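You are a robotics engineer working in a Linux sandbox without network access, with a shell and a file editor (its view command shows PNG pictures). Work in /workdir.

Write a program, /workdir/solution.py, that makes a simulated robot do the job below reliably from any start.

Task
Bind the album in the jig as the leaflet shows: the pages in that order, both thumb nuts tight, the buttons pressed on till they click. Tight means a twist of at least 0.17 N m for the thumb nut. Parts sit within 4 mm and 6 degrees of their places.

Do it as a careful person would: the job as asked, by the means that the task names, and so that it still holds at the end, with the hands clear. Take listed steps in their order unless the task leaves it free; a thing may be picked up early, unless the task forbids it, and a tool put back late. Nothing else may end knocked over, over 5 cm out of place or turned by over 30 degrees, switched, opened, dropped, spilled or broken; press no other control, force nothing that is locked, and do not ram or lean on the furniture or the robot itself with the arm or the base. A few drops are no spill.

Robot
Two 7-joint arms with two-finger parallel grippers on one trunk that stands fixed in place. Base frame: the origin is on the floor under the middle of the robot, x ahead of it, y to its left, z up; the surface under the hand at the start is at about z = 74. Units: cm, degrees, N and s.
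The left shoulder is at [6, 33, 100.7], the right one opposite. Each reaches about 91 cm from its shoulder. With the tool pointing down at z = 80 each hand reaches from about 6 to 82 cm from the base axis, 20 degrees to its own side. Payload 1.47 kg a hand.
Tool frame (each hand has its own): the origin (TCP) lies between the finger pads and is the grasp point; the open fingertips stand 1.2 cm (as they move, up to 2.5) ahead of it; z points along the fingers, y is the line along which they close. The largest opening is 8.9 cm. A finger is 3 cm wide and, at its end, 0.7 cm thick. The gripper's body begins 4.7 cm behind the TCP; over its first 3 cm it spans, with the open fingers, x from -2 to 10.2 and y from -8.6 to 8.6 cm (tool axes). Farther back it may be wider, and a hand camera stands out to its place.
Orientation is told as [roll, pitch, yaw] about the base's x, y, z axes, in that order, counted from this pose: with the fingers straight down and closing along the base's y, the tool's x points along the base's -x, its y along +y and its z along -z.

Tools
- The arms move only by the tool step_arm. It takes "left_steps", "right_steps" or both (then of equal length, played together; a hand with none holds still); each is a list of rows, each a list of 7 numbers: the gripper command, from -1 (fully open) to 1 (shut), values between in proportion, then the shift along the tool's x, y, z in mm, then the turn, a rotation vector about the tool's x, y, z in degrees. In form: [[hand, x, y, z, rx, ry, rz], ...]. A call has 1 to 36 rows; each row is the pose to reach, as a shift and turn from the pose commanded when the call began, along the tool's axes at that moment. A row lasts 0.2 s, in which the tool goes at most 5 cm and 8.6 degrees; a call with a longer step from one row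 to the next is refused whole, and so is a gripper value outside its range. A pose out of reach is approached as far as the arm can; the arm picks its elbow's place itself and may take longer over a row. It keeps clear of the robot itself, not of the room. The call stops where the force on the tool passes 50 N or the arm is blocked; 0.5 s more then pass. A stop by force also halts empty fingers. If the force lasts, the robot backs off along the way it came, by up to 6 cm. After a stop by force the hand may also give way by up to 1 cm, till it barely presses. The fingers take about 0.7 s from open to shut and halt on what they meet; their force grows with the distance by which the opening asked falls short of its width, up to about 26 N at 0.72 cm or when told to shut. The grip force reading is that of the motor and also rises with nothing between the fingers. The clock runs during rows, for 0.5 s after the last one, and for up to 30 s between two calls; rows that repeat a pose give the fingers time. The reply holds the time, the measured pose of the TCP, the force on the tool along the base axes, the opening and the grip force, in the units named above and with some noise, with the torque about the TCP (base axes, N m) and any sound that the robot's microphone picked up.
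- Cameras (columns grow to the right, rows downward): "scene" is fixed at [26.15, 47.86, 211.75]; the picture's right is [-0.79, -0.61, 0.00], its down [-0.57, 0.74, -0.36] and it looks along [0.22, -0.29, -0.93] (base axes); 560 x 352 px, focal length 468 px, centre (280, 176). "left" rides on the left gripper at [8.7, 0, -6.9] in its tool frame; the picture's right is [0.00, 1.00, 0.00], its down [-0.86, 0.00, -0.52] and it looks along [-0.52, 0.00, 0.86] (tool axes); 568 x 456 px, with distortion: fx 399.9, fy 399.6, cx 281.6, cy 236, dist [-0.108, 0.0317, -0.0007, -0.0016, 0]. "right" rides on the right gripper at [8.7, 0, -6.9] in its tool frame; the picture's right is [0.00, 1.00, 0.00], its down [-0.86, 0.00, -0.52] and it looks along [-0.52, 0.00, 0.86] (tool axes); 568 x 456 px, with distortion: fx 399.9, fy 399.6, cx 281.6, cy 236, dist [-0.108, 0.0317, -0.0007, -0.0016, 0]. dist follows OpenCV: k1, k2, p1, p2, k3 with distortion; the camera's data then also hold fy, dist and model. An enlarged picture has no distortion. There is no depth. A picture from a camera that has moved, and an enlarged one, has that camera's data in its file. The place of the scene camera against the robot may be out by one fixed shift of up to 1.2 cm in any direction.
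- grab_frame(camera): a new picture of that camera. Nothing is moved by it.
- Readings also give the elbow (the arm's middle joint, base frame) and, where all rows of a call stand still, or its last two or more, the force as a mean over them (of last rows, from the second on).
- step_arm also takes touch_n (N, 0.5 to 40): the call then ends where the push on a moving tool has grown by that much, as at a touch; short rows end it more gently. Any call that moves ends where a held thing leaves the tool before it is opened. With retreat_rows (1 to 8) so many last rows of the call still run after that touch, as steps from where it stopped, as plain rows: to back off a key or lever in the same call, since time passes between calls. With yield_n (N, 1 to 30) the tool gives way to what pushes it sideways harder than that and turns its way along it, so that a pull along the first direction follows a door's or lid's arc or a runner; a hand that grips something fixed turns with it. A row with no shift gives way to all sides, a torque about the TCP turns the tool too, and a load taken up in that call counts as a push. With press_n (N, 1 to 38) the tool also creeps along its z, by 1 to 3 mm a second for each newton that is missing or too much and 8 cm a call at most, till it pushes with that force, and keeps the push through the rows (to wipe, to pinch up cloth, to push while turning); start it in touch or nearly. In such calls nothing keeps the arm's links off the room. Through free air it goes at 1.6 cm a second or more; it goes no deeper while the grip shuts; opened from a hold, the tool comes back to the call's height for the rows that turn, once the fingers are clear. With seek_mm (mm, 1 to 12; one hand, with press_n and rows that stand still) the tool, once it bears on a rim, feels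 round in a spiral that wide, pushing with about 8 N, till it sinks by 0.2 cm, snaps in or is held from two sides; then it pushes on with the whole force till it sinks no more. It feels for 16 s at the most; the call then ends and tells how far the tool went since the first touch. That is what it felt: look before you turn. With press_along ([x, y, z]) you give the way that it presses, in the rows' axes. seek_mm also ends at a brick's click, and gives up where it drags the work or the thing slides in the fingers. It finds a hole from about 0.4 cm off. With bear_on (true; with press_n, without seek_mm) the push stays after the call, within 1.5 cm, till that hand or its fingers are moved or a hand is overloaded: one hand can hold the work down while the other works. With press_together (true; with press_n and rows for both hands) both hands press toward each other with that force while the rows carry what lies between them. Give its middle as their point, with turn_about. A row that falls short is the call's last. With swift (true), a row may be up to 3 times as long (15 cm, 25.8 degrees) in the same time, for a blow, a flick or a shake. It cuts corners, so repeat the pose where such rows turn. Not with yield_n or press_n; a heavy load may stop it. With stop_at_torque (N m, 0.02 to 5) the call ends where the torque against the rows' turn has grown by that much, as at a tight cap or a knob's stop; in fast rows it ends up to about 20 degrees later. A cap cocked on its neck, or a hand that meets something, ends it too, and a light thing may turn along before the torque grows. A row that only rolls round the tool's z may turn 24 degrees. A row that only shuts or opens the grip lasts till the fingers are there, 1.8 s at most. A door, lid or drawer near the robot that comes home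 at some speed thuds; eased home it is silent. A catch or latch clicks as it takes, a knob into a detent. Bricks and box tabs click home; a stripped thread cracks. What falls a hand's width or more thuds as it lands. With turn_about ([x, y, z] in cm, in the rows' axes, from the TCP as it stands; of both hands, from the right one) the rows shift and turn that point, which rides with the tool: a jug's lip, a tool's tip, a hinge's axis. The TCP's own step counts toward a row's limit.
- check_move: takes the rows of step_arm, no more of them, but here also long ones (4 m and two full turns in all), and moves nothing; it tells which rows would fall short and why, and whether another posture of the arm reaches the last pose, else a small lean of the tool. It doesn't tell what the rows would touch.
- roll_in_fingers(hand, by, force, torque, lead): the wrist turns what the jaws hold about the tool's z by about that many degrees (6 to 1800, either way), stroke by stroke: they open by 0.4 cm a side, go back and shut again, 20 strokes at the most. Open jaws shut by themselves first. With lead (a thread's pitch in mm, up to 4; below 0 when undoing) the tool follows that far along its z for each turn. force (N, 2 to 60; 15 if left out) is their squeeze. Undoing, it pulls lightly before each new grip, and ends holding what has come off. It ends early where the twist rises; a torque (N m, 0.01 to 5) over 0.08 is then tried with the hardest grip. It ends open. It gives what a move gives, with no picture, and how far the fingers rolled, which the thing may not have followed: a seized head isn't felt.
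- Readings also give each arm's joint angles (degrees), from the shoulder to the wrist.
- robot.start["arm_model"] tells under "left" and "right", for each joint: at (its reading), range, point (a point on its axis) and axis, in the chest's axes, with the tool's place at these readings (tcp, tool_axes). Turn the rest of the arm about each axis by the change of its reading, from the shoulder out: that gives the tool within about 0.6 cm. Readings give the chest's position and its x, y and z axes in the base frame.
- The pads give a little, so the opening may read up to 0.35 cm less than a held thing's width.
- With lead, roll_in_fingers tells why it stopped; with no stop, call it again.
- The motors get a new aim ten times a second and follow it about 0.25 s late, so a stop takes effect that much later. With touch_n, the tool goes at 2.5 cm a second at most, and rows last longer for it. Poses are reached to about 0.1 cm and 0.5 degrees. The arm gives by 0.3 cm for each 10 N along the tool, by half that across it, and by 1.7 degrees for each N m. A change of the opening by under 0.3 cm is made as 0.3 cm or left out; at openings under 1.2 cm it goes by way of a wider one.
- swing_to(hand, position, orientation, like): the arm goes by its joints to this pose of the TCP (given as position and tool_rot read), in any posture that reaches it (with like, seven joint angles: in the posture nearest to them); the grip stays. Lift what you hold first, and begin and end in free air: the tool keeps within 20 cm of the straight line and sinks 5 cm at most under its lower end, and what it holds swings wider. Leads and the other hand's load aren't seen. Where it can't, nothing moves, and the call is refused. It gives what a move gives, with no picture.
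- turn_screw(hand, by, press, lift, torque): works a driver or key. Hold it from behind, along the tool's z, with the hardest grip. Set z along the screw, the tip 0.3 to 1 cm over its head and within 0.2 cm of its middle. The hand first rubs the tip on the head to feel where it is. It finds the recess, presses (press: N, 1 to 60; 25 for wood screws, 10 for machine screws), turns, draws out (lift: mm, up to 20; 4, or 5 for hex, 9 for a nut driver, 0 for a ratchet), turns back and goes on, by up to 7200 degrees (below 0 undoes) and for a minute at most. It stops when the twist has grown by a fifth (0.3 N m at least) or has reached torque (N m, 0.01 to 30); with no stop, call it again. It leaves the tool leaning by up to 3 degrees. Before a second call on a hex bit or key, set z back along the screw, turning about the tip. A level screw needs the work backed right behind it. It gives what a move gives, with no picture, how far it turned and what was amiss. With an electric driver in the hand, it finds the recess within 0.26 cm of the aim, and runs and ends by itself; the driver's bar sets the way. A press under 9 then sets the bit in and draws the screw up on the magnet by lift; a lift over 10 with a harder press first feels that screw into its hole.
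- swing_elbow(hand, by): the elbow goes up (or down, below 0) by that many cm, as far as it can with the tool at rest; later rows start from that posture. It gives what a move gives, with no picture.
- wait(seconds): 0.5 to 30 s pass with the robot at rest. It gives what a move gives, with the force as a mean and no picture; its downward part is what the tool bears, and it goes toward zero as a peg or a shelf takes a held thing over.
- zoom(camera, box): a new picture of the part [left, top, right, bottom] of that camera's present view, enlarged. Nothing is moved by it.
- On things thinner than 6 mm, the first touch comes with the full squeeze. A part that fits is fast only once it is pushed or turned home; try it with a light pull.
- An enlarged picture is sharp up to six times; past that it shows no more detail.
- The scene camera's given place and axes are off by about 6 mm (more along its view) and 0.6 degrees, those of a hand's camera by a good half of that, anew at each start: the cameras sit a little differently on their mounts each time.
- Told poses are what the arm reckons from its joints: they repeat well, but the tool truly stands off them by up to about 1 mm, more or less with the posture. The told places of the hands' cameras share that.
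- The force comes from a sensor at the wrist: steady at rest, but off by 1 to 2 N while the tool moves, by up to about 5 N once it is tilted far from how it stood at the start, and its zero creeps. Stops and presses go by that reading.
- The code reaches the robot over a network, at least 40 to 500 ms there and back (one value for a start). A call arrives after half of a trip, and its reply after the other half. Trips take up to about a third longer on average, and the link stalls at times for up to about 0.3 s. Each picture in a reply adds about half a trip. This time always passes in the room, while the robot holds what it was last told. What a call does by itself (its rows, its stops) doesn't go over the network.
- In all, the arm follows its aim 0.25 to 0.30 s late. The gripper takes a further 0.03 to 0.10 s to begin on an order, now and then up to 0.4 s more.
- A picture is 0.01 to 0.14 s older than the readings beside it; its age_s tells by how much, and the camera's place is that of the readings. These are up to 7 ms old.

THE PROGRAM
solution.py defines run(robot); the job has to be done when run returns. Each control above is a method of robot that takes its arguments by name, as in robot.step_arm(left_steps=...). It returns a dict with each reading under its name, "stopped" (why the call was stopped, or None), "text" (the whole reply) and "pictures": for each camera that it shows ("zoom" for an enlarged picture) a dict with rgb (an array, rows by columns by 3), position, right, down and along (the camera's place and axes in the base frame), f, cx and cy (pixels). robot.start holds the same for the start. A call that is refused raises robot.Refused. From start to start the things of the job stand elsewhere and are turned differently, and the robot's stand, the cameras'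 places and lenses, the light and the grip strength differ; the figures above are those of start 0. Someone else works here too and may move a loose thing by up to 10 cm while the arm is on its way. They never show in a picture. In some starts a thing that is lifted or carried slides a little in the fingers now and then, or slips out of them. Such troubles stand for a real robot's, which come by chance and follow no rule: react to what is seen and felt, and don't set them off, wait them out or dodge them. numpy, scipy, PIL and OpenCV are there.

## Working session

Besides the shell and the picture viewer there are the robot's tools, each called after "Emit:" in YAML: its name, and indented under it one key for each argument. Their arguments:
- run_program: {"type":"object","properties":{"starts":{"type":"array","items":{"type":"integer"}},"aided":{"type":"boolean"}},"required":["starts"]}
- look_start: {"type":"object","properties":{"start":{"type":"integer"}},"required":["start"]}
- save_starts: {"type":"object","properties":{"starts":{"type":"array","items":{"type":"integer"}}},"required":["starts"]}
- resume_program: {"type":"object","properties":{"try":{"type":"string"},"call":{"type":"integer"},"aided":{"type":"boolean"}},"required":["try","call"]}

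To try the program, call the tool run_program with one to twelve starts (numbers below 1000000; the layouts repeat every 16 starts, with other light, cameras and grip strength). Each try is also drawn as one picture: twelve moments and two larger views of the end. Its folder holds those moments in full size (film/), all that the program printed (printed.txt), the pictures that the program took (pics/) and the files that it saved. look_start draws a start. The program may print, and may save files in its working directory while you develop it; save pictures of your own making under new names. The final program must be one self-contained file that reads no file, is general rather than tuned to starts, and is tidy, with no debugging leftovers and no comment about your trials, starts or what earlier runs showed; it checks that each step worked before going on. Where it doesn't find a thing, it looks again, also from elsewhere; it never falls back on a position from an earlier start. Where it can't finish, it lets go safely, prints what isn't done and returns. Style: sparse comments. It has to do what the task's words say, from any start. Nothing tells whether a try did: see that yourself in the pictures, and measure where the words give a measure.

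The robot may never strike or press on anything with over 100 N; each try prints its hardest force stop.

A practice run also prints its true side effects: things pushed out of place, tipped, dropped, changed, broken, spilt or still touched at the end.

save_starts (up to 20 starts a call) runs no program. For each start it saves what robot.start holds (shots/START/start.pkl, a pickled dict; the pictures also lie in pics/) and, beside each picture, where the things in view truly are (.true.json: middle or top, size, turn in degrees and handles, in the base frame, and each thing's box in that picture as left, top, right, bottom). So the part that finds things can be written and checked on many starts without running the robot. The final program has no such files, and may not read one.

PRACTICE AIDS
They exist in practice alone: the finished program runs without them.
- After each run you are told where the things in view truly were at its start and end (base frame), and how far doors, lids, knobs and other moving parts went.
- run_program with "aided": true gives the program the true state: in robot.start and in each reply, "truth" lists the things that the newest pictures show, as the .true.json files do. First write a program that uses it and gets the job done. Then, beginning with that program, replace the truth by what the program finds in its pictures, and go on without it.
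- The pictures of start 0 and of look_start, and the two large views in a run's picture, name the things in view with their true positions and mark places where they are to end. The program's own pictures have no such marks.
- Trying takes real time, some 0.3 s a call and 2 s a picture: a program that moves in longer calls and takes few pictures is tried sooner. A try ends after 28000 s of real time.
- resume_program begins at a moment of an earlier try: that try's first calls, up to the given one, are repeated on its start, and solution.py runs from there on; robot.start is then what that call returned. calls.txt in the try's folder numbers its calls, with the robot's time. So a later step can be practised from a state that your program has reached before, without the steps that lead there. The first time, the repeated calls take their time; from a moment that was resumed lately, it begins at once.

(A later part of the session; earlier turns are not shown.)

```bash
cd /workdir; cat src/c_arm.py
```

```text
# Arms

LAG = 0.17


class Slipped(Exception):
    """The held part has left the fingers."""


class Blocked(Exception):
    """The hand did not get where it was sent."""


class Arm:
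    def __init__(self, robot, side):
        self.robot, self.side = robot, side
        self.read(robot.start)
        self.aim = self.pose
        self.span = self.width
        self.opening = self.span
        self.held, self.hold = 0.0, None
        picture = robot.start['pictures'][side]
        camera = shift(*picture['position'])
        axes = np.array([picture['right'], picture['down'], picture['along']]).T
        camera[:3, :3] = Rotation.from_matrix(axes).as_matrix()
        self.mount = inv(self.pose) @ camera
        model = robot.start['arm_model'][side]
        points, tcp = np.array(model['point']), np.array(model['tcp'])
        axis = np.array(model['tool_axes'])[2]
        self.shoulder = np.array(robot.start['chest position']) + points[0] @ np.array(robot.start['chest axes'])
        self.length = np.linalg.norm(points[3] - points[0]) + np.linalg.norm(points[4] - points[3])
        self.wrist = abs((tcp - points[4]) @ axis), np.linalg.norm(np.cross(tcp - points[4], axis))
        self.sense = np.sign(np.dot(model['axis'][6], -axis))

    def read(self, reply):
        rotation = np.eye(4)
        rotation[:3, :3] = Rotation.from_euler('xyz', reply[self.side + '_tool_rot'], degrees=True).as_matrix()
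        self.pose = shift(*reply[self.side + '_position']) @ rotation @ DOWN
        self.width = reply[self.side + '_width']
        self.force = np.array(reply[self.side + '_ft_force'])
        self.joints = reply[self.side + '_joint angles']
        self.reply = reply
        return reply

    def slack(self, T):
        """How much of the arm's length is left over at this pose."""
        v = T[:3, 3] - self.wrist[0] * T[:3, 2] - self.shoulder
        along = v @ T[:3, 2]
        return self.length - np.hypot(along, np.linalg.norm(v - along * T[:3, 2]) - self.wrist[1])

    def bearing(self, T):
        return np.degrees(np.arctan2(T[1, 3] - self.shoulder[1], T[0, 3] - self.shoulder[0]))

    def winding(self, T):
        """About the angle of the last joint at this pose."""
        return wrap(yaw_of(T @ DOWN) - self.bearing(T) - 180)

    def within_reach(self, T, slack=0.6):
        towards = turn(z=self.bearing(T))[:3, 0]
        for _ in range(200):
            if self.slack(T) >= slack:
                break
            T = shift(*(-0.2 * towards)) @ T
        return T

    def line(self, A, B, step, spin=None):
        a, b = A @ DOWN, B @ DOWN
        spin = wrap(yaw_of(b) - yaw_of(a)) if spin is None else spin
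        d = B[:3, 3] - A[:3, 3]
        lean = lean_of(b) - lean_of(a)
        n = int(np.ceil(max(np.linalg.norm(d) / step, (abs(spin) + np.linalg.norm(lean)) / 8.0, 1) - 1e-6))
        return [shift(*(A[:3, 3] + d * k)) @ turn(*(lean_of(a) + lean * k)) @ turn(z=yaw_of(a) + spin * k) @ DOWN
                for k in np.arange(1, n + 1) / n]

    def spin_to(self, A, B):
        """The turn from A to B that keeps the last joint off its ends."""
        joint = self.sense * self.joints[6]
        now = joint + wrap(self.winding(A) - joint)
        short = wrap(self.winding(B) - now)
        if abs(now + short) < 190 and abs(short) < 45:
            return wrap(yaw_of(B @ DOWN) - yaw_of(A @ DOWN))
        return self.winding(B) - now + self.bearing(B) - self.bearing(A)

    def can(self, T, rise=4.0):
        return self.slack(T) > 0.6 and self.slack(shift(z=rise) @ T) > 0.3 and abs(self.winding(T)) < 173

    def play(self, poses, **options):
        """Goes through the poses. True if nothing stopped the hand."""
        grip = float(np.clip(1 - 2 * self.opening / self.span, -1, 1))
        while poses:
            rows, poses = [], self.line(self.aim, poses[0], 4.4) + poses[1:]
            for T in poses[:36]:
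                row = offset(np.eye(4), inv(self.aim) @ T)
                if rows and np.linalg.norm(row[3:]) > 165:
                    break
                rows.append([grip, *(10 * row[:3]), *row[3:]])
            reply = self.read(self.robot.step_arm(**{self.side + '_steps': np.array(rows).tolist()}, **options))
            self.track([self.aim] + poses[:len(rows)], 'press_n' in options)
            poses = poses[len(rows):]
            if self.width < self.held - 0.4:
                self.held = 0.0
                raise Slipped
            if reply['stopped']:
                return False
        return True

    def track(self, way, pressed):
        """Follows the commanded pose. The arm misses it mostly along its last step, so that part counts least."""
        points = np.array([T[:3, 3] for T in way])
        row = len(way) - 1
        if self.reply['stopped']:
            row = max(1, np.linalg.norm(points - self.pose[:3, 3], axis=1).argmin())
        step = points[row] - points[row - 1]
        along = step / (np.linalg.norm(step) + 1e-9)
        miss = offset(way[row], self.pose)
        lengthwise = np.r_[along * (miss[:3] @ along), 0, 0, 0]
        if pressed or np.abs((miss - lengthwise)[:3]).max() > 0.3 or np.abs(miss[3:]).max() > 1.5:
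            self.aim = self.pose
        elif self.reply['stopped']:
            self.aim = nudged(way[row], lengthwise)
        # A large miss right after a move is lag, and a small one at rest is friction: neither is corrected.
        elif (np.linalg.norm(step) > 0.1) == (np.linalg.norm(miss[:3]) < LAG):
            self.aim = nudged(way[row], 0.5 * miss - 0.3 * lengthwise)
        else:
            self.aim = way[row]

    def catch_up(self):
        if np.linalg.norm(self.aim[:3, 3] - self.pose[:3, 3]) > LAG:
            self.play([self.aim])

    def arrive(self, poses, **options):
        self.play(poses, **options)
        self.catch_up()
        if np.any(np.abs(offset(poses[-1], self.pose)) > [0.6, 0.6, 0.6, 3, 3, 3]):
            raise Blocked('the %s arm was held up' % self.side)

    def sink(self, T, end, wary, touch=3.0):
        """Goes down over T to the height end above it or to a touch, slowly at the wary heights.
        Gives the height reached."""
        height, poses = self.aim[2, 3] - T[2, 3], []
        while height > end or not poses:
            height = max(end, height - (0.15 if any(-0.3 < height - z < 0.6 for z in wary) else 0.45))
            poses.append(shift(z=height) @ T)
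        self.play(self.line(self.aim, poses[0], 0.5) + poses[1:], touch_n=touch)
        return self.pose[2, 3] - T[2, 3]

    def hover(self, T, height):
        """Comes to this height over T from straight above."""
        top = shift(z=height + 0.8) @ T
        self.arrive(self.line(self.aim, top, 1.2) + self.line(top, shift(z=height) @ T, 0.27))

    def rise(self, height):
        top = self.within_reach(shift(z=height) @ self.aim, 0.2)
        self.play(self.line(self.aim, top, 1.0 if self.held else 2.2))

    def set_opening(self, opening):
        self.opening, self.held = min(opening, self.span), 0.0
        self.play([self.aim])

    def travel(self, T, floor, **options):
        """Up, across and down to T. floor(pose) is the least height of the TCP on the way."""
        way = [self.aim] + self.line(self.aim, T, 3.5, self.spin_to(self.aim, T))
        floors = ndimage.grey_dilation([floor(P) for P in way], structure=-2.5 * np.abs(np.arange(-3, 4)))
        way = [self.within_reach(shift(z=max(0, z - P[2, 3])) @ P, 0.3) for P, z in zip(way, floors)]
        self.arrive([P for A, B in zip([self.aim] + way, way + [T]) for P in self.line(A, B, 4.4)], **options)

    def swing(self, T):
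        """Goes by the joints, if it can, into the posture with the elbow upright: left alone it drifts outwards."""
        like = [-np.sign(self.shoulder[1]) * self.bearing(T), 0, 0, 110, 0, 70, self.sense * self.winding(T)]
        angles = Rotation.from_matrix((T @ DOWN)[:3, :3]).as_euler('xyz', degrees=True)
        with suppress(self.robot.Refused):
            if abs(self.reply[self.side + '_elbow'][1] - self.shoulder[1]) > 7:
                self.read(self.robot.swing_elbow(hand=self.side, by=15))
        with suppress(self.robot.Refused):
            self.read(self.robot.swing_to(hand=self.side, position=T[:3, 3].tolist(), orientation=angles.tolist(),
                                          like=[float(angle) for angle in like]))
        self.aim = self.pose

    def roll(self, by):
        """Screws down what is between the fingers. True once it is tight."""
        self.held = 0.0
        reply = self.read(self.robot.roll_in_fingers(hand=self.side, by=by, torque=TWIST, lead=PITCH))
        self.aim, self.opening = self.pose, self.width
        return 'torque' in (reply['stopped'] or '')

    def press(self, force):
        """Pushes down, and a little inwards because the arm gives outwards. True if something clicked."""
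        way = -apply(turn(z=self.bearing(self.aim)), [0.3, 0, 1]) @ self.aim[:3, :3]
        self.play([self.aim] * 10, press_n=force, press_along=way.tolist())
        return bool(re.search('snap|click', str(self.reply.get('heard'))))

    def look(self):
        self.catch_up()
        picture = self.robot.grab_frame(camera=self.side)['pictures'][self.side]
        return View(picture, self.pose, self.mount, self.width)
```

```bash
cd /workdir; sed -n 1,340p src/d_task.py
```

```text
# The job

SURVEY = [(62, -20), (62, 6), (62, 34)]
WIDER = [(66, 46), (66, 20), (66, -6), (66, -32), (46, 46), (46, 20), (46, -6), (46, -32), (34, 6)]


def leaflet():
    """The parts in their order, each with the poses that it may take in the back cover's frame."""
    steps, z = [(BACK, [np.eye(4)])], BACK.thickness
    for sheet in PAGES + [FRONT]:
        steps += [(SPACER, [flat(POST_X, 0, z, yaw) for yaw in (90, -90)]), (sheet, [shift(z=z + SPACER.height)])]
        z += SPACER.height + sheet.thickness
    steps += [(NUT, [flat(POST_X, y, z, yaw) for yaw in range(0, 360, 30)]) for y in (-POST_Y, POST_Y)]
    return steps + [(button, [flat(STUD_X, y, z, yaw) for yaw in (90, -90)]) for button, y in zip(BUTTONS, (-3, 0, 3))]


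def seats_in_reach(arm, album, part, seats):
    return [seat for seat in seats if arm.can(album @ seat @ part.grasp(), POST_TOP + 2 - seat[2, 3])]


def handiest(arm, album, part, seats):
    return min(seats_in_reach(arm, album, part, seats) or seats, key=lambda seat: abs(arm.winding(album @ seat @ DOWN)))


class Stuck(Exception):
    """A step could not be done."""


class Amiss(Exception):
    """This try has failed: the part has to be put down or looked for, and taken anew."""


class Binder:
    def __init__(self, robot):
        self.robot = robot
        self.arms = [Arm(robot, side) for side in ('left', 'right')]
        self.arm = None
        self.table = 74.0
        self.places, self.fitted = {}, []
        # The back cover's place: as first measured, and as the last close look showed it.
        self.anchor = self.album = None
        self.adrift = self.jolted = False
        self.begin(None, [np.eye(4)])

    def begin(self, part, seats):
        self.part, self.seats, self.stack = part, seats, seats[0][2, 3]
        self.spot, self.lost, self.tries = None, False, 0
        self.bumps, self.false_alarms = [], []

    # Getting about

    def transfer(self, arm, T):
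        T, high = arm.within_reach(T, 0.3), self.table + 16
        if gap(arm.aim, T) > 8 or abs(arm.joints[2]) > 45:
            if arm.aim[2, 3] < high - 0.5:
                arm.rise(high - arm.aim[2, 3])
            arm.swing(arm.within_reach(shift(z=max(0, high - T[2, 3])) @ T, 1.0))
        arm.travel(T, lambda P: self.table + 11)

    def park(self, arm):
        self.transfer(arm, flat(40, 38 * np.sign(arm.shoulder[1]), self.table + 22, 180) @ DOWN)

    def move(self, arm, T):
        """Brings an empty hand to T, with the other one out of the way."""
        for other in self.arms:
            if other is not arm and self.arm in (None, other):
                self.park(other)
        self.arm = arm
        self.transfer(arm, T)

    def skyline(self, T, radius):
        """How high things may stand within this radius of T."""
        x, y = np.abs(apply(inv(self.anchor), T[:3, 3])[:2] - [[0, 0], [POST_X, 0]]).T
        if self.stack and np.hypot(x[1], max(0, y[1] - POST_Y)) < radius + 1.5:
            return JIG_PLATE + POST_TOP + 0.2
        if np.hypot(max(0, x[0] - 7), max(0, y[0] - 4.7)) < radius:
            return max(2.1, JIG_PLATE + self.stack + 0.9)
        return 2.1

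    def carry(self, T):
        """Keeps the held part just over whatever is on its way."""
        def floor(P):
            hang = P[2, 3] - self.part.lowest(P @ self.arm.hold)
            return self.table + self.skyline(P, radius) + 0.8 + hang

        radius = max(self.part.radius, 3) + 1 + abs(self.arm.hold[0, 3])
        self.arm.travel(self.arm.within_reach(T, 0.3), floor)

    # Finding things

    def overlook(self, point, yaw=180):
        arm = self.arms[int(point[1] < 0)]
        T = flat(*point, self.table + 24, yaw) @ DOWN @ turn(y=14)
        arm.opening = arm.span
        self.move(arm, shift(*(point - aimed_at(T @ arm.mount, self.table))) @ T)
        return arm.look()

    def survey(self):
        views = [self.overlook(np.array(point)) for point in SURVEY]
        for part in [JIG, SPACER, NUT] + SHEETS + BUTTONS:
            self.places[part] = distinct([match for view in views for match in detect(view, part, 24, self.table)])

    def unclaimed(self, part, matches):
        """Leaves out the parts of this kind that are fitted or known to lie elsewhere, and repeated false alarms."""
        known = self.places[part] + [T for kind, T in self.fitted if kind is part is NUT]
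        return [(support, T) for support, T in matches
                if all(gap(T, P) > 1.7 for P in known) and sum(gap(T, P) < 1.7 for P in self.false_alarms) < 2]

    def ground(self, part, T):
        """The height of what the part lies on."""
        if part.radius < 3 and T[2, 3] > self.anchor[2, 3] + self.stack - 1.5:
            return self.anchor[2, 3] + self.stack
        return self.table

    def resting(self, view, part, matches):
        """One picture tells a round part's height poorly: moves it onto the album, or drops it if it is in the air."""
        for support, T in matches:
            crown, height = apply(T, [0, 0, part.height]), T[2, 3] - self.anchor[2, 3]
            ray = crown - view.camera[:3, 3]
            lift = ray * max(0, self.stack - height) / ray[2]
            if np.all(np.abs(apply(inv(self.anchor), crown + lift)[:2]) < [7.0, 4.7]):
                yield support, shift(*lift) @ T
            elif abs(height) < 1.4:
                yield support, T

    def identify(self, view, part, near, find):
        """The matches that find gives, each as score, posture and pose."""
        matches = []
        for posture in part.postures if self.lost else [part]:
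            found = find(view, posture) if part.period else self.resting(view, posture, find(view, posture))
            matches += [(support - 0.01 * gap(T, near) + 0.05 * (posture is self.part), posture, T)
                        for support, T in self.unclaimed(part, found)]
        return matches

    def scan(self, part, outlooks, find):
        """The posture and pose of the best match from these outlooks, if any. A clear one ends the scan."""
        matches = []
        for point, yaw in outlooks:
            matches += self.identify(self.overlook(np.array(point), yaw), part, shift(*point), find)
            if matches and strongest(matches)[0] > part.clear:
                break
        return matches and strongest(matches)[1:]

    def search(self, part, near):
        """Looks round the place where the part was last, and then over the whole table."""
        def lying(view, posture):
            return self.unclaimed(part, detect(view, posture, 24, self.table))

        def fallen(view, posture):
            matches = lying(view, posture)
            return matches if matches and part.period else matches + hunt(view, posture, near[:2, 3], self.table)

        self.lost = near is not None or not self.places[part]
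        if near is not None:
            if found := self.scan(part, product([near[:2, 3]], np.roll([180, 240, 120], self.tries - 1)), fallen):
                return found
        if self.places[part]:
            return part, self.places[part].pop(0)
        if found := self.scan(part, product(SURVEY + WIDER, [180]), lying):
            return found
        if self.false_alarms:
            self.false_alarms = []
            raise Amiss
        raise Stuck('the %s was not found' % part.name)

    def recognise(self, view, part, T):
        """The part's posture and pose if this picture shows it at T or close by."""
        def find(view, posture):
            support, seen = sight(view, posture, T, self.ground(part, T))
            likely = support > posture.sure - 0.1 * (tilt_of(seen) > 10) and posture.looks_right(view, seen)
            matches = [(support, seen)] if likely else []
            if not (likely and support > 0.8):
                matches += self.unclaimed(part, detect(view, posture, 14, self.ground(part, T)))
            if not matches and self.lost and posture is self.part:
                return hunt(view, posture, T[:2, 3], self.table)
            return matches

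        matches = self.identify(view, part, T, find)
        return matches and strongest(matches)[1:]

    # Getting ready

    def free_spot(self, yaw=180):
        return flat(self.anchor[0, 3] - 21, self.anchor[1, 3], self.table, yaw)

    def feel_table(self, arm):
        arm.opening = 2.0
        T = shift(z=fingertip(arm.opening)) @ self.free_spot() @ DOWN
        self.move(arm, shift(z=1.2) @ T)
        if not arm.play(arm.line(arm.aim, shift(z=-1.2) @ T, 0.1), touch_n=2):
            self.table = arm.pose[2, 3] - fingertip(arm.width)

    def calibrate(self, arm):
        """Corrects the camera's mount from three looks at a sheet, with the hand rolled between them."""
        def misfit(p):
            for view in views:
                view.camera = view.tool @ nudged(arm.mount, p[:6])
            points = apply(flat(*p[6:8], self.table + TRAY, p[8]), marks)
            return np.r_[np.ravel([view.project(points) - seen for view, seen in zip(views, pixels)]), p[:6] / 0.4]

        marks = np.array([[x, y, 0.25] for x in (-7, 0, 7) for y in (-4.7, 4.7)])
        sheets = [(part, T) for part in SHEETS[1:] for T in self.places[part][:1]]
        arm.opening = arm.span
        for part, T in 2 * sorted(sheets, key=lambda sheet: -arm.slack(sheet[1] @ DOWN))[:3]:
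            views, pixels = [], []
            for roll in (120, 0, -120):
                self.move(arm, flat(*T[:2, 3], self.table + 12, arm.bearing(T) + 180 + roll) @ DOWN)
                views.append(arm.look())
                planes = [shift(z=z) @ T for z in (-0.6, -0.3, 0, 0.3, 0.6)]
                rough = candidates(views[-1], part, planes, 4, part.cell, 1) or [T]
                support, seen = strongest(settle(views[-1], part, P) for P in rough)
                if support < 0.7:
                    break
                pixels.append(views[-1].project(apply(seen, marks)))
            else:
                result = least_squares(misfit, np.r_[np.zeros(6), T[:2, 3], yaw_of(T)])
                if np.abs(result.fun).max() < 2.5:
                    arm.mount = nudged(arm.mount, result.x[:6])
                    return
        raise Stuck('the %s camera could not be checked' % arm.side)

    def find_jig(self):
        arm, T = self.arms[0], self.anchor
        for _ in range(3):
            arm.opening = arm.span
            self.move(arm, flat(*T[:2, 3], self.table + 17, arm.bearing(T) + 180) @ DOWN @ shift(-4) @ turn(y=14))
            found = self.recognise(arm.look(), JIG, flat(*T[:2, 3], self.table, yaw_of(T)))
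            if found and gap(found[1], T) < 3:
                seen = max(JIG.twins(found[1]), key=lambda P: P[:2, 0] @ self.anchor[:2, 0])
                self.anchor = self.album = flat(*seen[:2, 3], self.table + JIG_PLATE, yaw_of(seen))
                self.adrift = False
                return
            _, T = found or self.search(JIG, None)
        raise Stuck('the jig was not found')

    def awkwardness(self, album):
        """Grows with the steps that an arm can't reach, and with the spine lying away from the robot."""
        able = [sum(bool(seats_in_reach(arm, album, *step)) for arm in self.arms) for step in leaflet()]
        return sum((100, 1, 0)[count] for count in able) - 6 * album[0, 0]

    def prepare(self):
        self.survey()
        self.anchor = min(JIG.twins(self.search(JIG, None)[1] @ shift(z=JIG_PLATE)), key=self.awkwardness)
        self.places[JIG] = []
        self.feel_table(self.arms[0])
        self.calibrate(self.arms[0])
        self.find_jig()
        self.calibrate(self.arms[1])

    # Taking and putting down

    def obstacles(self):
        """Points on top of the known things."""
        things = self.fitted + [(JIG, self.anchor @ shift(z=-JIG_PLATE))]
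        things += [(part, T) for part, places in self.places.items() for T in places]
        points = [apply(T, part.edges()[:, :3]) for part, T in things]
        if self.fitted:
            points += [apply(self.anchor, arc(POST_X, y, POST_TOP, POST_RADIUS)[:, :3]) for y in (-POST_Y, POST_Y)]
        return np.vstack(points)

    def opening(self):
        return min(self.arm.span, self.part.width + (0.5 if self.bumps else self.part.play))

    def clash(self, tool, points):
        """How far over this pose the points would stop the hand. It widens from the fingertips upwards."""
        x, y, z = apply(inv(tool), points).T
        over = fingertip(self.opening()) - z - np.maximum(0, np.abs(y) - self.opening() / 2 - 0.9) / 0.45
        return (over * np.clip(4 - 2 * np.abs(x), 0, 1))[np.abs(y) > self.part.width / 2 - 0.1].max(initial=0)

    def repeats(self, tool):
        """How near the fingers come at this pose to where they have met something."""
        fingers = [[0, side * (self.part.width / 2 + 0.6), 2] for side in (-1, 1)]
        return sum(np.exp(-cdist(apply(tool, fingers), apply(bump, fingers)) ** 2 / 3).sum() for bump in self.bumps)

    def screened(self, camera, T):
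        """How much of the way from the part at T to the camera leads through the album or close by it."""
        x, y, z = apply(inv(self.anchor), np.linspace(T[:3, 3], camera[:3, 3], 30)).T
        return np.mean((np.abs(x) < 8) & (np.abs(y) < 5.7) & (z < self.stack + 0.5))

    def grasps(self, arm, T):
        """The tool poses in which this arm can take the part at T, each with what it costs."""
        part, tilt, outward = self.part, lean_of(T), turn(z=arm.bearing(T) - yaw_of(T))[:3, 0]
        middle = shift(*apply(T, [0, 0, part.height / 2]))
        # A long part that leans is followed as far as the arm can; the hand leans to reach further.
        for slide, follow in product(part.slides, (1, 0.6, 0.3) if part.period and tilt_of(T) > 2 else (0,)):
            base = shift(*slide * T[:3, 0]) @ middle @ turn(*follow * tilt) @ turn(z=yaw_of(T))
            base = base @ shift(z=0.015 * (1 - follow) * tilt_of(T) - part.height / 2)
            for lean in range(0, part.most_lean + 1, 3):
                tool = base @ part.grasp(turn(lean * outward[1], -lean * outward[0]))
                if arm.can(tool):
                    askew = lean * (1 + abs(outward[1])) + (1 - follow) * np.degrees(abs(T[2, 1]))
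                    cost = askew + 10 * bool(slide) + 2 * abs(slide) + 30 * (0 < follow < 1)
                    yield tool, bool(lean or slide), cost + abs(arm.winding(tool)) / 60
                    break

    def plan_grasp(self, T, change=1000):
        """The best arm, tool pose and pose of the part for taking it at T. change is the cost of changing arms."""
        options, points = [], self.obstacles()
        for arm in self.arms:
            detour = 0 if seats_in_reach(arm, self.anchor, self.part, self.seats) else 20
            for twin in self.part.twins(T):
                for tool, makeshift, cost in self.grasps(arm, twin):
                    cost += max(detour, 25 * makeshift) + change * (arm is not self.arm)
                    cost += 100 * (self.clash(tool, points) + np.sqrt(self.repeats(tool)))
                    cost += 150 * self.screened(shift(z=3) @ tool @ arm.mount, T)
                    options.append((cost, arm, tool, twin))
        if not options:
            self.false_alarms.append(T)
            raise Amiss
        return min(options, key=lambda option: option[0])[1:]

    def approach(self):
        """Looks at the part from high and low over it. Gives both views with the poses seen in them,
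        or nothing if the part lies so differently that the hand has to come anew."""
        part, looks = self.part, []
        arm, tool, _ = self.plan_grasp(self.spot, 0.5)
        higher = 1.5 * (self.tries % 3)
        for low in (False, True):
            if low:
                arm.opening = self.opening()
                arm.travel(arm.within_reach(shift(z=3 + higher) @ tool, 0.3), lambda P, z=arm.aim[2, 3]: z - 0.1,
                           **({'touch_n': 8} if self.tries else {}))
            else:
                arm.opening = arm.span
                height = max(7, self.table + 11 - tool[2, 3]) + higher
                self.move(arm, shift(z=height) @ tool @ shift(0 if part.period else -4))
            view, before = arm.look(), self.spot
            found = self.recognise(view, part.proper, before)
            if not found:
                if part.radius < 3 and not low:
                    self.false_alarms.append(before)
                raise Amiss
            self.part, self.spot = found
            best, better, _ = self.plan_grasp(self.spot)
            turned = low and part.period and np.abs(offset(tool, better)[3:]).max() > 15
            if self.part is not part or best is not arm or gap(self.spot, before) > 1.5 or turned:
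                return None
            tool = better
```

```bash
cd /workdir; sed -n 340,670p src/d_task.py
```

```text
            tool = better
            looks.append((view, self.spot))
        return looks

    def take(self):
        """Grips the part. False if it was hard to get at, so that it sits badly in the fingers."""
        looks = None
        for _ in range(4):
            looks = looks or self.approach()
        if not looks:
            raise Amiss
        arm, part, (view, T), level = self.arm, self.part, looks[1], True
        if not part.period:
            tops = [apply(seen, [0, 0, part.height]) for _, seen in looks]
            T = shift(*(crossing([view.camera[:3, 3] for view, _ in looks], tops) - tops[1])) @ T
            z = min(self.ground(part, T) + np.array(part.levels), key=lambda z: abs(z - T[2, 3]))
            level = tilt_of(T) < 8 and abs(T[2, 3] - z) < 0.3
            if level:
                T = fit(view, part, flat(*T[:2, 3], z, yaw_of(T)), [0.3, 0.3, 0, 0, 0, 0])
        best, tool, T = self.plan_grasp(T)
        if best is not arm:
            raise Amiss
        if np.abs(offset(arm.aim, tool)[3:]).max() > 3:
            arm.travel(shift(z=arm.aim[2, 3] - tool[2, 3]) @ tool, lambda P: 0, touch_n=8)
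        height = arm.sink(tool, 0.0, [0.0])
        if height < min(part.height - part.grip_z - 0.2, 0.65) and self.grip():
            arm.hold = inv(arm.pose) @ T
            arm.hold[1, 3] = 0
            miss = part.grasp() @ arm.hold
            if part.period:
                return tilt_of(miss) < 8 and abs(miss[0, 3]) < 1
            return level and tilt_of(miss) < 2 and abs(miss[0, 3]) < 0.5 and height < 0.25
        self.bumps.append(tool)
        arm.rise(4)
        if part is SPACER and len(self.bumps) >= 3:
            self.drag(T)
        raise Amiss

    def touch_top(self, T):
        """Sets the shut fingertips on the part at T. True if they got there."""
        top = T @ shift(z=self.part.height + fingertip(0)) @ DOWN
        self.arm.opening = 0.0
        self.arm.hover(top, 0.9)
        return self.arm.sink(top, -0.4, [0.3, 0.0]) < 0.6

    def drag(self, T):
        """Slides a strip lengthwise, away from the jig, out of a gap that is too narrow for the fingers."""
        arm, way = self.arm, T[:2, 0] * np.sign(T[:2, 0] @ (T[:2, 3] - self.anchor[:2, 3]))
        if self.touch_top(T):
            arm.play(arm.line(arm.aim, shift(*(5 * way)) @ arm.aim, 0.4), press_n=4)
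        arm.rise(4)
        self.bumps = []

    def grip(self):
        """Shuts the fingers on the part, and opens them again if they hold something else or nothing."""
        arm, width = self.arm, self.part.width
        arm.set_opening(width - 0.9)
        if abs(arm.width - width) < 0.3:
            arm.held = arm.width
        else:
            arm.set_opening(width + self.part.play)
        return bool(arm.held)

    def release(self):
        self.spot = self.arm.pose @ self.arm.hold
        self.arm.set_opening(self.part.width + 1.0)
        self.arm.rise(6.5)

    def put_down(self, yaw=180):
        """Lays the part on the free spot, where both arms reach it."""
        tool = self.free_spot(yaw) @ self.part.grasp()
        tool = shift(z=self.table - self.part.lowest(tool @ self.arm.hold)) @ tool
        self.carry(shift(z=2.5) @ tool)
        self.arm.sink(tool, -0.6, [0.3, 0.0], 2.5)
        self.release()
        self.spot = flat(*self.spot[:2, 3], self.table, yaw_of(self.spot) if self.part.radius > 3 else yaw)
        self.bumps = []

    def tip_over(self, foot, middle):
        """Gives the round part that stands at foot, with its middle this high, a quarter turn.
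        The hand leans so far that it grips with a corner of its fingers."""
        def tool(z, pitch):
            return foot @ shift(z=z) @ DOWN @ turn(y=pitch) @ corner

        arm, pitches = self.arm, np.linspace(-14, 72, 12)
        corner = shift(1.65 - 0.94 * middle, 0, 0.15 + 0.35 * middle - fingertip(self.part.width))
        arm.arrive(arm.line(arm.aim, tool(3.5, pitches[0]), 2) + [tool(3.5, pitch) for pitch in pitches])
        arm.sink(tool(middle, pitches[-1]), 0.0, [0.0])
        if not self.grip():
            arm.rise(4)
            raise Amiss
        arm.hold = inv(arm.pose) @ foot
        arm.arrive([tool(3.5, pitch) for pitch in pitches[::-1]])
        arm.sink(tool(0, pitches[0]), DISC / 2, [0.6, 1.1], 2.5)
        arm.set_opening(self.part.width + 1.0)
        arm.rise(3)

    def turn_up(self):
        """Sets a round part down and turns it upright; from its rim it may come to lie upside down instead."""
        yaw = 90 * np.sign(self.arm.shoulder[1])
        self.put_down(yaw)
        if isinstance(self.part, Upturned):
            self.tip_over(self.spot, DISC / 2)
        self.tip_over(self.spot, self.part.proper.radius)
        self.part = self.part.proper

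    # Fitting things

    def over_seat(self, seat):
        """The tool's pose with the held part on this seat."""
        return self.album @ seat @ inv(self.arm.hold)

    def look_at_load(self):
        """Measures how the part sits in the fingers. Gives the view."""
        arm, part, view = self.arm, self.part, self.arm.look()
        freedom = [0.3, 0.1, 0.2, 1 if part.radius > 5 else 0.05, 2, 1] if part.period else [0.3, 0.1, 0.02, 0, 0, 0]
        T = view.tool @ arm.hold
        support, seen = best_fit(view, part, T, freedom, [np.eye(4)], 0.3)
        if support < 0.75 and part.period:
            slides = [pose([x, 0, z, 0, pitch, 0])
                      for x in (0, -0.5, 0.5, -1, 1) for z in (0, -0.3) for pitch in (0, -5, 5, -10, 10)]
            support, seen = best_fit(view, part, T, freedom, slides, 0.3)
        if support < 0.55:
            raise Amiss
        arm.hold = inv(view.tool) @ seen
        if tilt_of(part.grasp() @ arm.hold) > 8 or (not part.period and abs(arm.hold[0, 3]) > 0.17):
            raise Amiss
        return view

    def find_album(self, view, mark, base, freedom):
        """Measures the album by a mark that has the pose base in it."""
        starts = [shift(x, y) for x in (0, -0.2, 0.2) for y in (0, -0.2, 0.2)]
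        support, T = best_fit(view, mark, self.anchor @ base, freedom, starts, 0.02)
        if support < 0.45:
            self.adrift = True
            raise Amiss
        self.album = T @ inv(base)

    def find_posts(self, view, foot):
        sides = (np.sign(self.seats[0][1, 3]),) if self.part is NUT else (-1, 1)
        self.find_album(view, Posts(foot, sides), np.eye(4), [0.3, 0.3, 0.03, 0, 0, len(sides) - 1])

    def peek(self, seat, height, back, out=0.0):
        """Holds the part beside its seat, where one picture shows both. Gives it with the part masked out."""
        self.carry(self.album @ shift(-out, 0, height) @ seat @ inv(self.arm.hold) @ shift(-back))
        view = self.look_at_load()
        T = view.tool @ self.arm.hold
        view.hide(apply(T, self.part.edges(view.eye(T))[:, :3]), 4)
        return view

    def on_seat(self, T, across, height):
        seat, period = self.album @ self.seats[0], self.part.period
        miss, turned = offset(seat, T), period and max(tilt_of(T), abs(wrap(yaw_of(T) - yaw_of(seat), period)))
        return np.hypot(*miss[:2]) < across and abs(miss[2]) < height and turned < (1.5 if self.part is BACK else 4)

    def seated(self, T):
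        return self.on_seat(T, 0.35, 0.25 if self.part is BACK else 0.5)

    def check(self, seat):
        """Lets go and looks whether the part sits where it belongs."""
        self.release()
        part, view = self.part, self.arm.look()
        freedom = [0.5, 0.5, 0.3, 2, 2, 2] if part.period else [0.3, 0.3, 0.03, 0, 0, 0]
        support, self.spot = best_fit(view, part, self.album @ seat, freedom, [np.eye(4)], 0.3)
        if support < 0.55 or not self.seated(self.spot):
            raise Amiss

    def lay_back(self, seat):
        self.find_album(self.peek(seat, 4.5, 0.2), JIG, shift(z=-JIG_PLATE), [0.3, 0.3, 0.03, 0, 0, 1])
        self.arm.hover(self.over_seat(seat), 1.1)
        self.arm.sink(self.over_seat(seat), -0.2, [0.5, 0.0], 4)
        self.check(seat)

    def pass_tips(self, seat, back, out=0.0):
        """Brings the part's holes over the posts and a little way down them."""
        arm, tips = self.arm, POST_TOP - self.stack
        for _ in range(3):
            self.find_posts(self.peek(seat, tips + 1.5, back, out), self.stack)
            arm.hover(self.over_seat(seat), tips + 0.5)
            if arm.sink(self.over_seat(seat), tips - 0.9, [tips, tips - 0.5 * (self.part is NUT)]) < tips - 0.28:
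                return
            arm.rise(1)
        raise Amiss

    def thread(self, seat):
        arm, part = self.arm, self.part
        self.pass_tips(seat, *((3.5, 3.0) if part is SPACER else (7.8 - part.grip_x + POST_X,)))
        for attempt in range(6):
            if attempt or part is not SPACER:
                view = self.look_at_load()
                holes = apply(inv(self.album) @ arm.pose @ arm.hold, [0 if part is SPACER else POST_X, 0, 0])[2]
                if holes > POST_TOP - 0.25:
                    raise Amiss
                if holes + part.thickness < POST_TOP - 0.3:
                    self.find_posts(view, holes + part.thickness)
            if arm.sink(self.over_seat(seat), -0.2, [POST_TOP - THREAD - self.stack, 0.0]) < 0.2:
                break
            arm.rise(0.3)
        self.check(seat)

    def wind(self, T):
        """Turns the nut till it is tight, with the tool ending at T. The hand lags behind and is lowered again."""
        arm = self.arm
        for _ in range(6):
            if arm.roll(1800):
                return True
            arm.set_opening(NUT.width + 1.2)
            arm.sink(flat(*T[:3, 3], yaw_of(arm.aim @ DOWN)) @ DOWN, 0.2, [0.2])
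        return False

    def screw_on(self, seat):
        if not self.on_seat(self.arm.pose @ self.arm.hold, 0.4, 1.0):
            self.pass_tips(seat, 5.0)
        tight = self.wind(self.over_seat(seat))
        self.check(seat)
        if not tight:
            self.tighten(self.seats)

    def snug(self):
        """Tightens both nuts once more: drawing one down eases the other."""
        for part, seats in leaflet():
            if part is NUT:
                self.tighten(seats)

    def tighten(self, seats):
        for _ in range(3):
            arm = max(self.arms, key=lambda arm: (bool(seats_in_reach(arm, self.anchor, NUT, seats)), arm is self.arm))
            T = self.album @ handiest(arm, self.anchor, NUT, seats)
            arm.opening = NUT.width + 1.2
            self.move(arm, shift(z=4) @ T @ NUT.grasp())
            support, seen = best_fit(arm.look(), NUT, T, [0.3, 0.3, 0.03, 0, 0, 0], [np.eye(4)])
            tool = (seen if support > 0.55 else T) @ NUT.grasp()
            tight = arm.sink(tool, 0.1, [0.1]) < 0.4 and self.wind(tool)
            arm.set_opening(NUT.width + 1.2)
            arm.rise(6.5)
            if tight:
                return
        raise Stuck('a thumb nut could not be tightened')

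    def press_held(self, T):
        """Presses the button on at T, or else where it sinks deeper round T. True once it has clicked."""
        arm, lowest = self.arm, np.inf
        for at in ((0, 0), (-0.2, 0), (0.2, 0), (0.1, 0.17), (-0.1, -0.17), (-0.1, 0.17), (0.1, -0.17), (0, 0)):
            arm.hover(T @ shift(*at), 0.8)
            height = arm.sink(T @ shift(*at), -0.4, [0.4, 0.1, -0.2])
            if height < lowest - 0.14 and arm.press(20):
                return True
            lowest, self.jolted = min(lowest, height), True
        return False

    def press_on(self, seat):
        arm, cover = self.arm, shift(z=self.stack - FRONT.thickness)
        self.find_album(self.peek(seat, 2.5, 4), FRONT, cover, [0.3, 0.3, 0.1, 1, 1, 1])
        if self.press_held(self.over_seat(seat)):
            return self.release()
        self.check(seat)
        clicked = self.touch_top(self.spot) and arm.press(26)
        arm.rise(6.5)
        if not clicked:
            raise Amiss

    def fit_part(self):
        neat = self.take()
        arm, part = self.arm, self.part
        if not (part is NUT and self.on_seat(arm.pose @ arm.hold, 0.4, 1.0)):
            arm.rise(1.5)
            if part is not part.proper:
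                self.turn_up()
                raise Amiss
            if not (neat and seats_in_reach(arm, self.anchor, part, self.seats)):
                raise Amiss
        way = {BACK: self.lay_back, NUT: self.screw_on}.get(part, self.press_on if part in BUTTONS else self.thread)
        way(handiest(arm, self.anchor, part, self.seats))

    def install(self, part, seats):
        """Tries until the part is on one of its seats."""
        self.begin(part, seats)
        for self.tries in range(14):
            try:
                if self.arm.held:
                    self.put_down()
                    if self.adrift:
                        self.find_jig()
                else:
                    self.part, self.spot = self.search(part, self.spot)
                if not (part.period and self.seated(self.spot)):
                    self.fit_part()
            except Slipped:
                print('The %s slipped out of the fingers and is taken anew.' % part.name)
                self.spot = self.arm.pose @ self.arm.hold
            except (Amiss, Blocked, self.robot.Refused):
                continue
            else:
                if part is BACK:
                    self.anchor = self.album = flat(*self.spot[:2, 3], self.anchor[2, 3], yaw_of(self.spot))
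                self.fitted.append((part, self.anchor @ seats[0]))
                return
        raise Stuck('the %s could not be fitted' % part.name)

    def clear_off(self):
        if self.arm is not None:
            with suppress(Slipped, Blocked, self.robot.Refused):
                if self.arm.held:
                    self.put_down()
            with suppress(Slipped, Blocked, self.robot.Refused):
                if self.arm.held:
                    self.arm.sink(self.arm.aim, self.table + 2 - self.arm.aim[2, 3], [])
                    self.release()
                self.park(self.arm)


def run(robot):
    binder, steps = Binder(robot), leaflet()
    try:
        binder.prepare()
        for part, seats in steps:
            if part is BUTTONS[0]:
                binder.snug()
            binder.install(part, seats)
        if binder.jolted:
            binder.snug()
    except Exception as reason:
        print('Stopped: %s. Not fitted: %s.' % (reason, ', '.join(part.name for part, _ in steps[len(binder.fitted):])))
    binder.clear_off()
```

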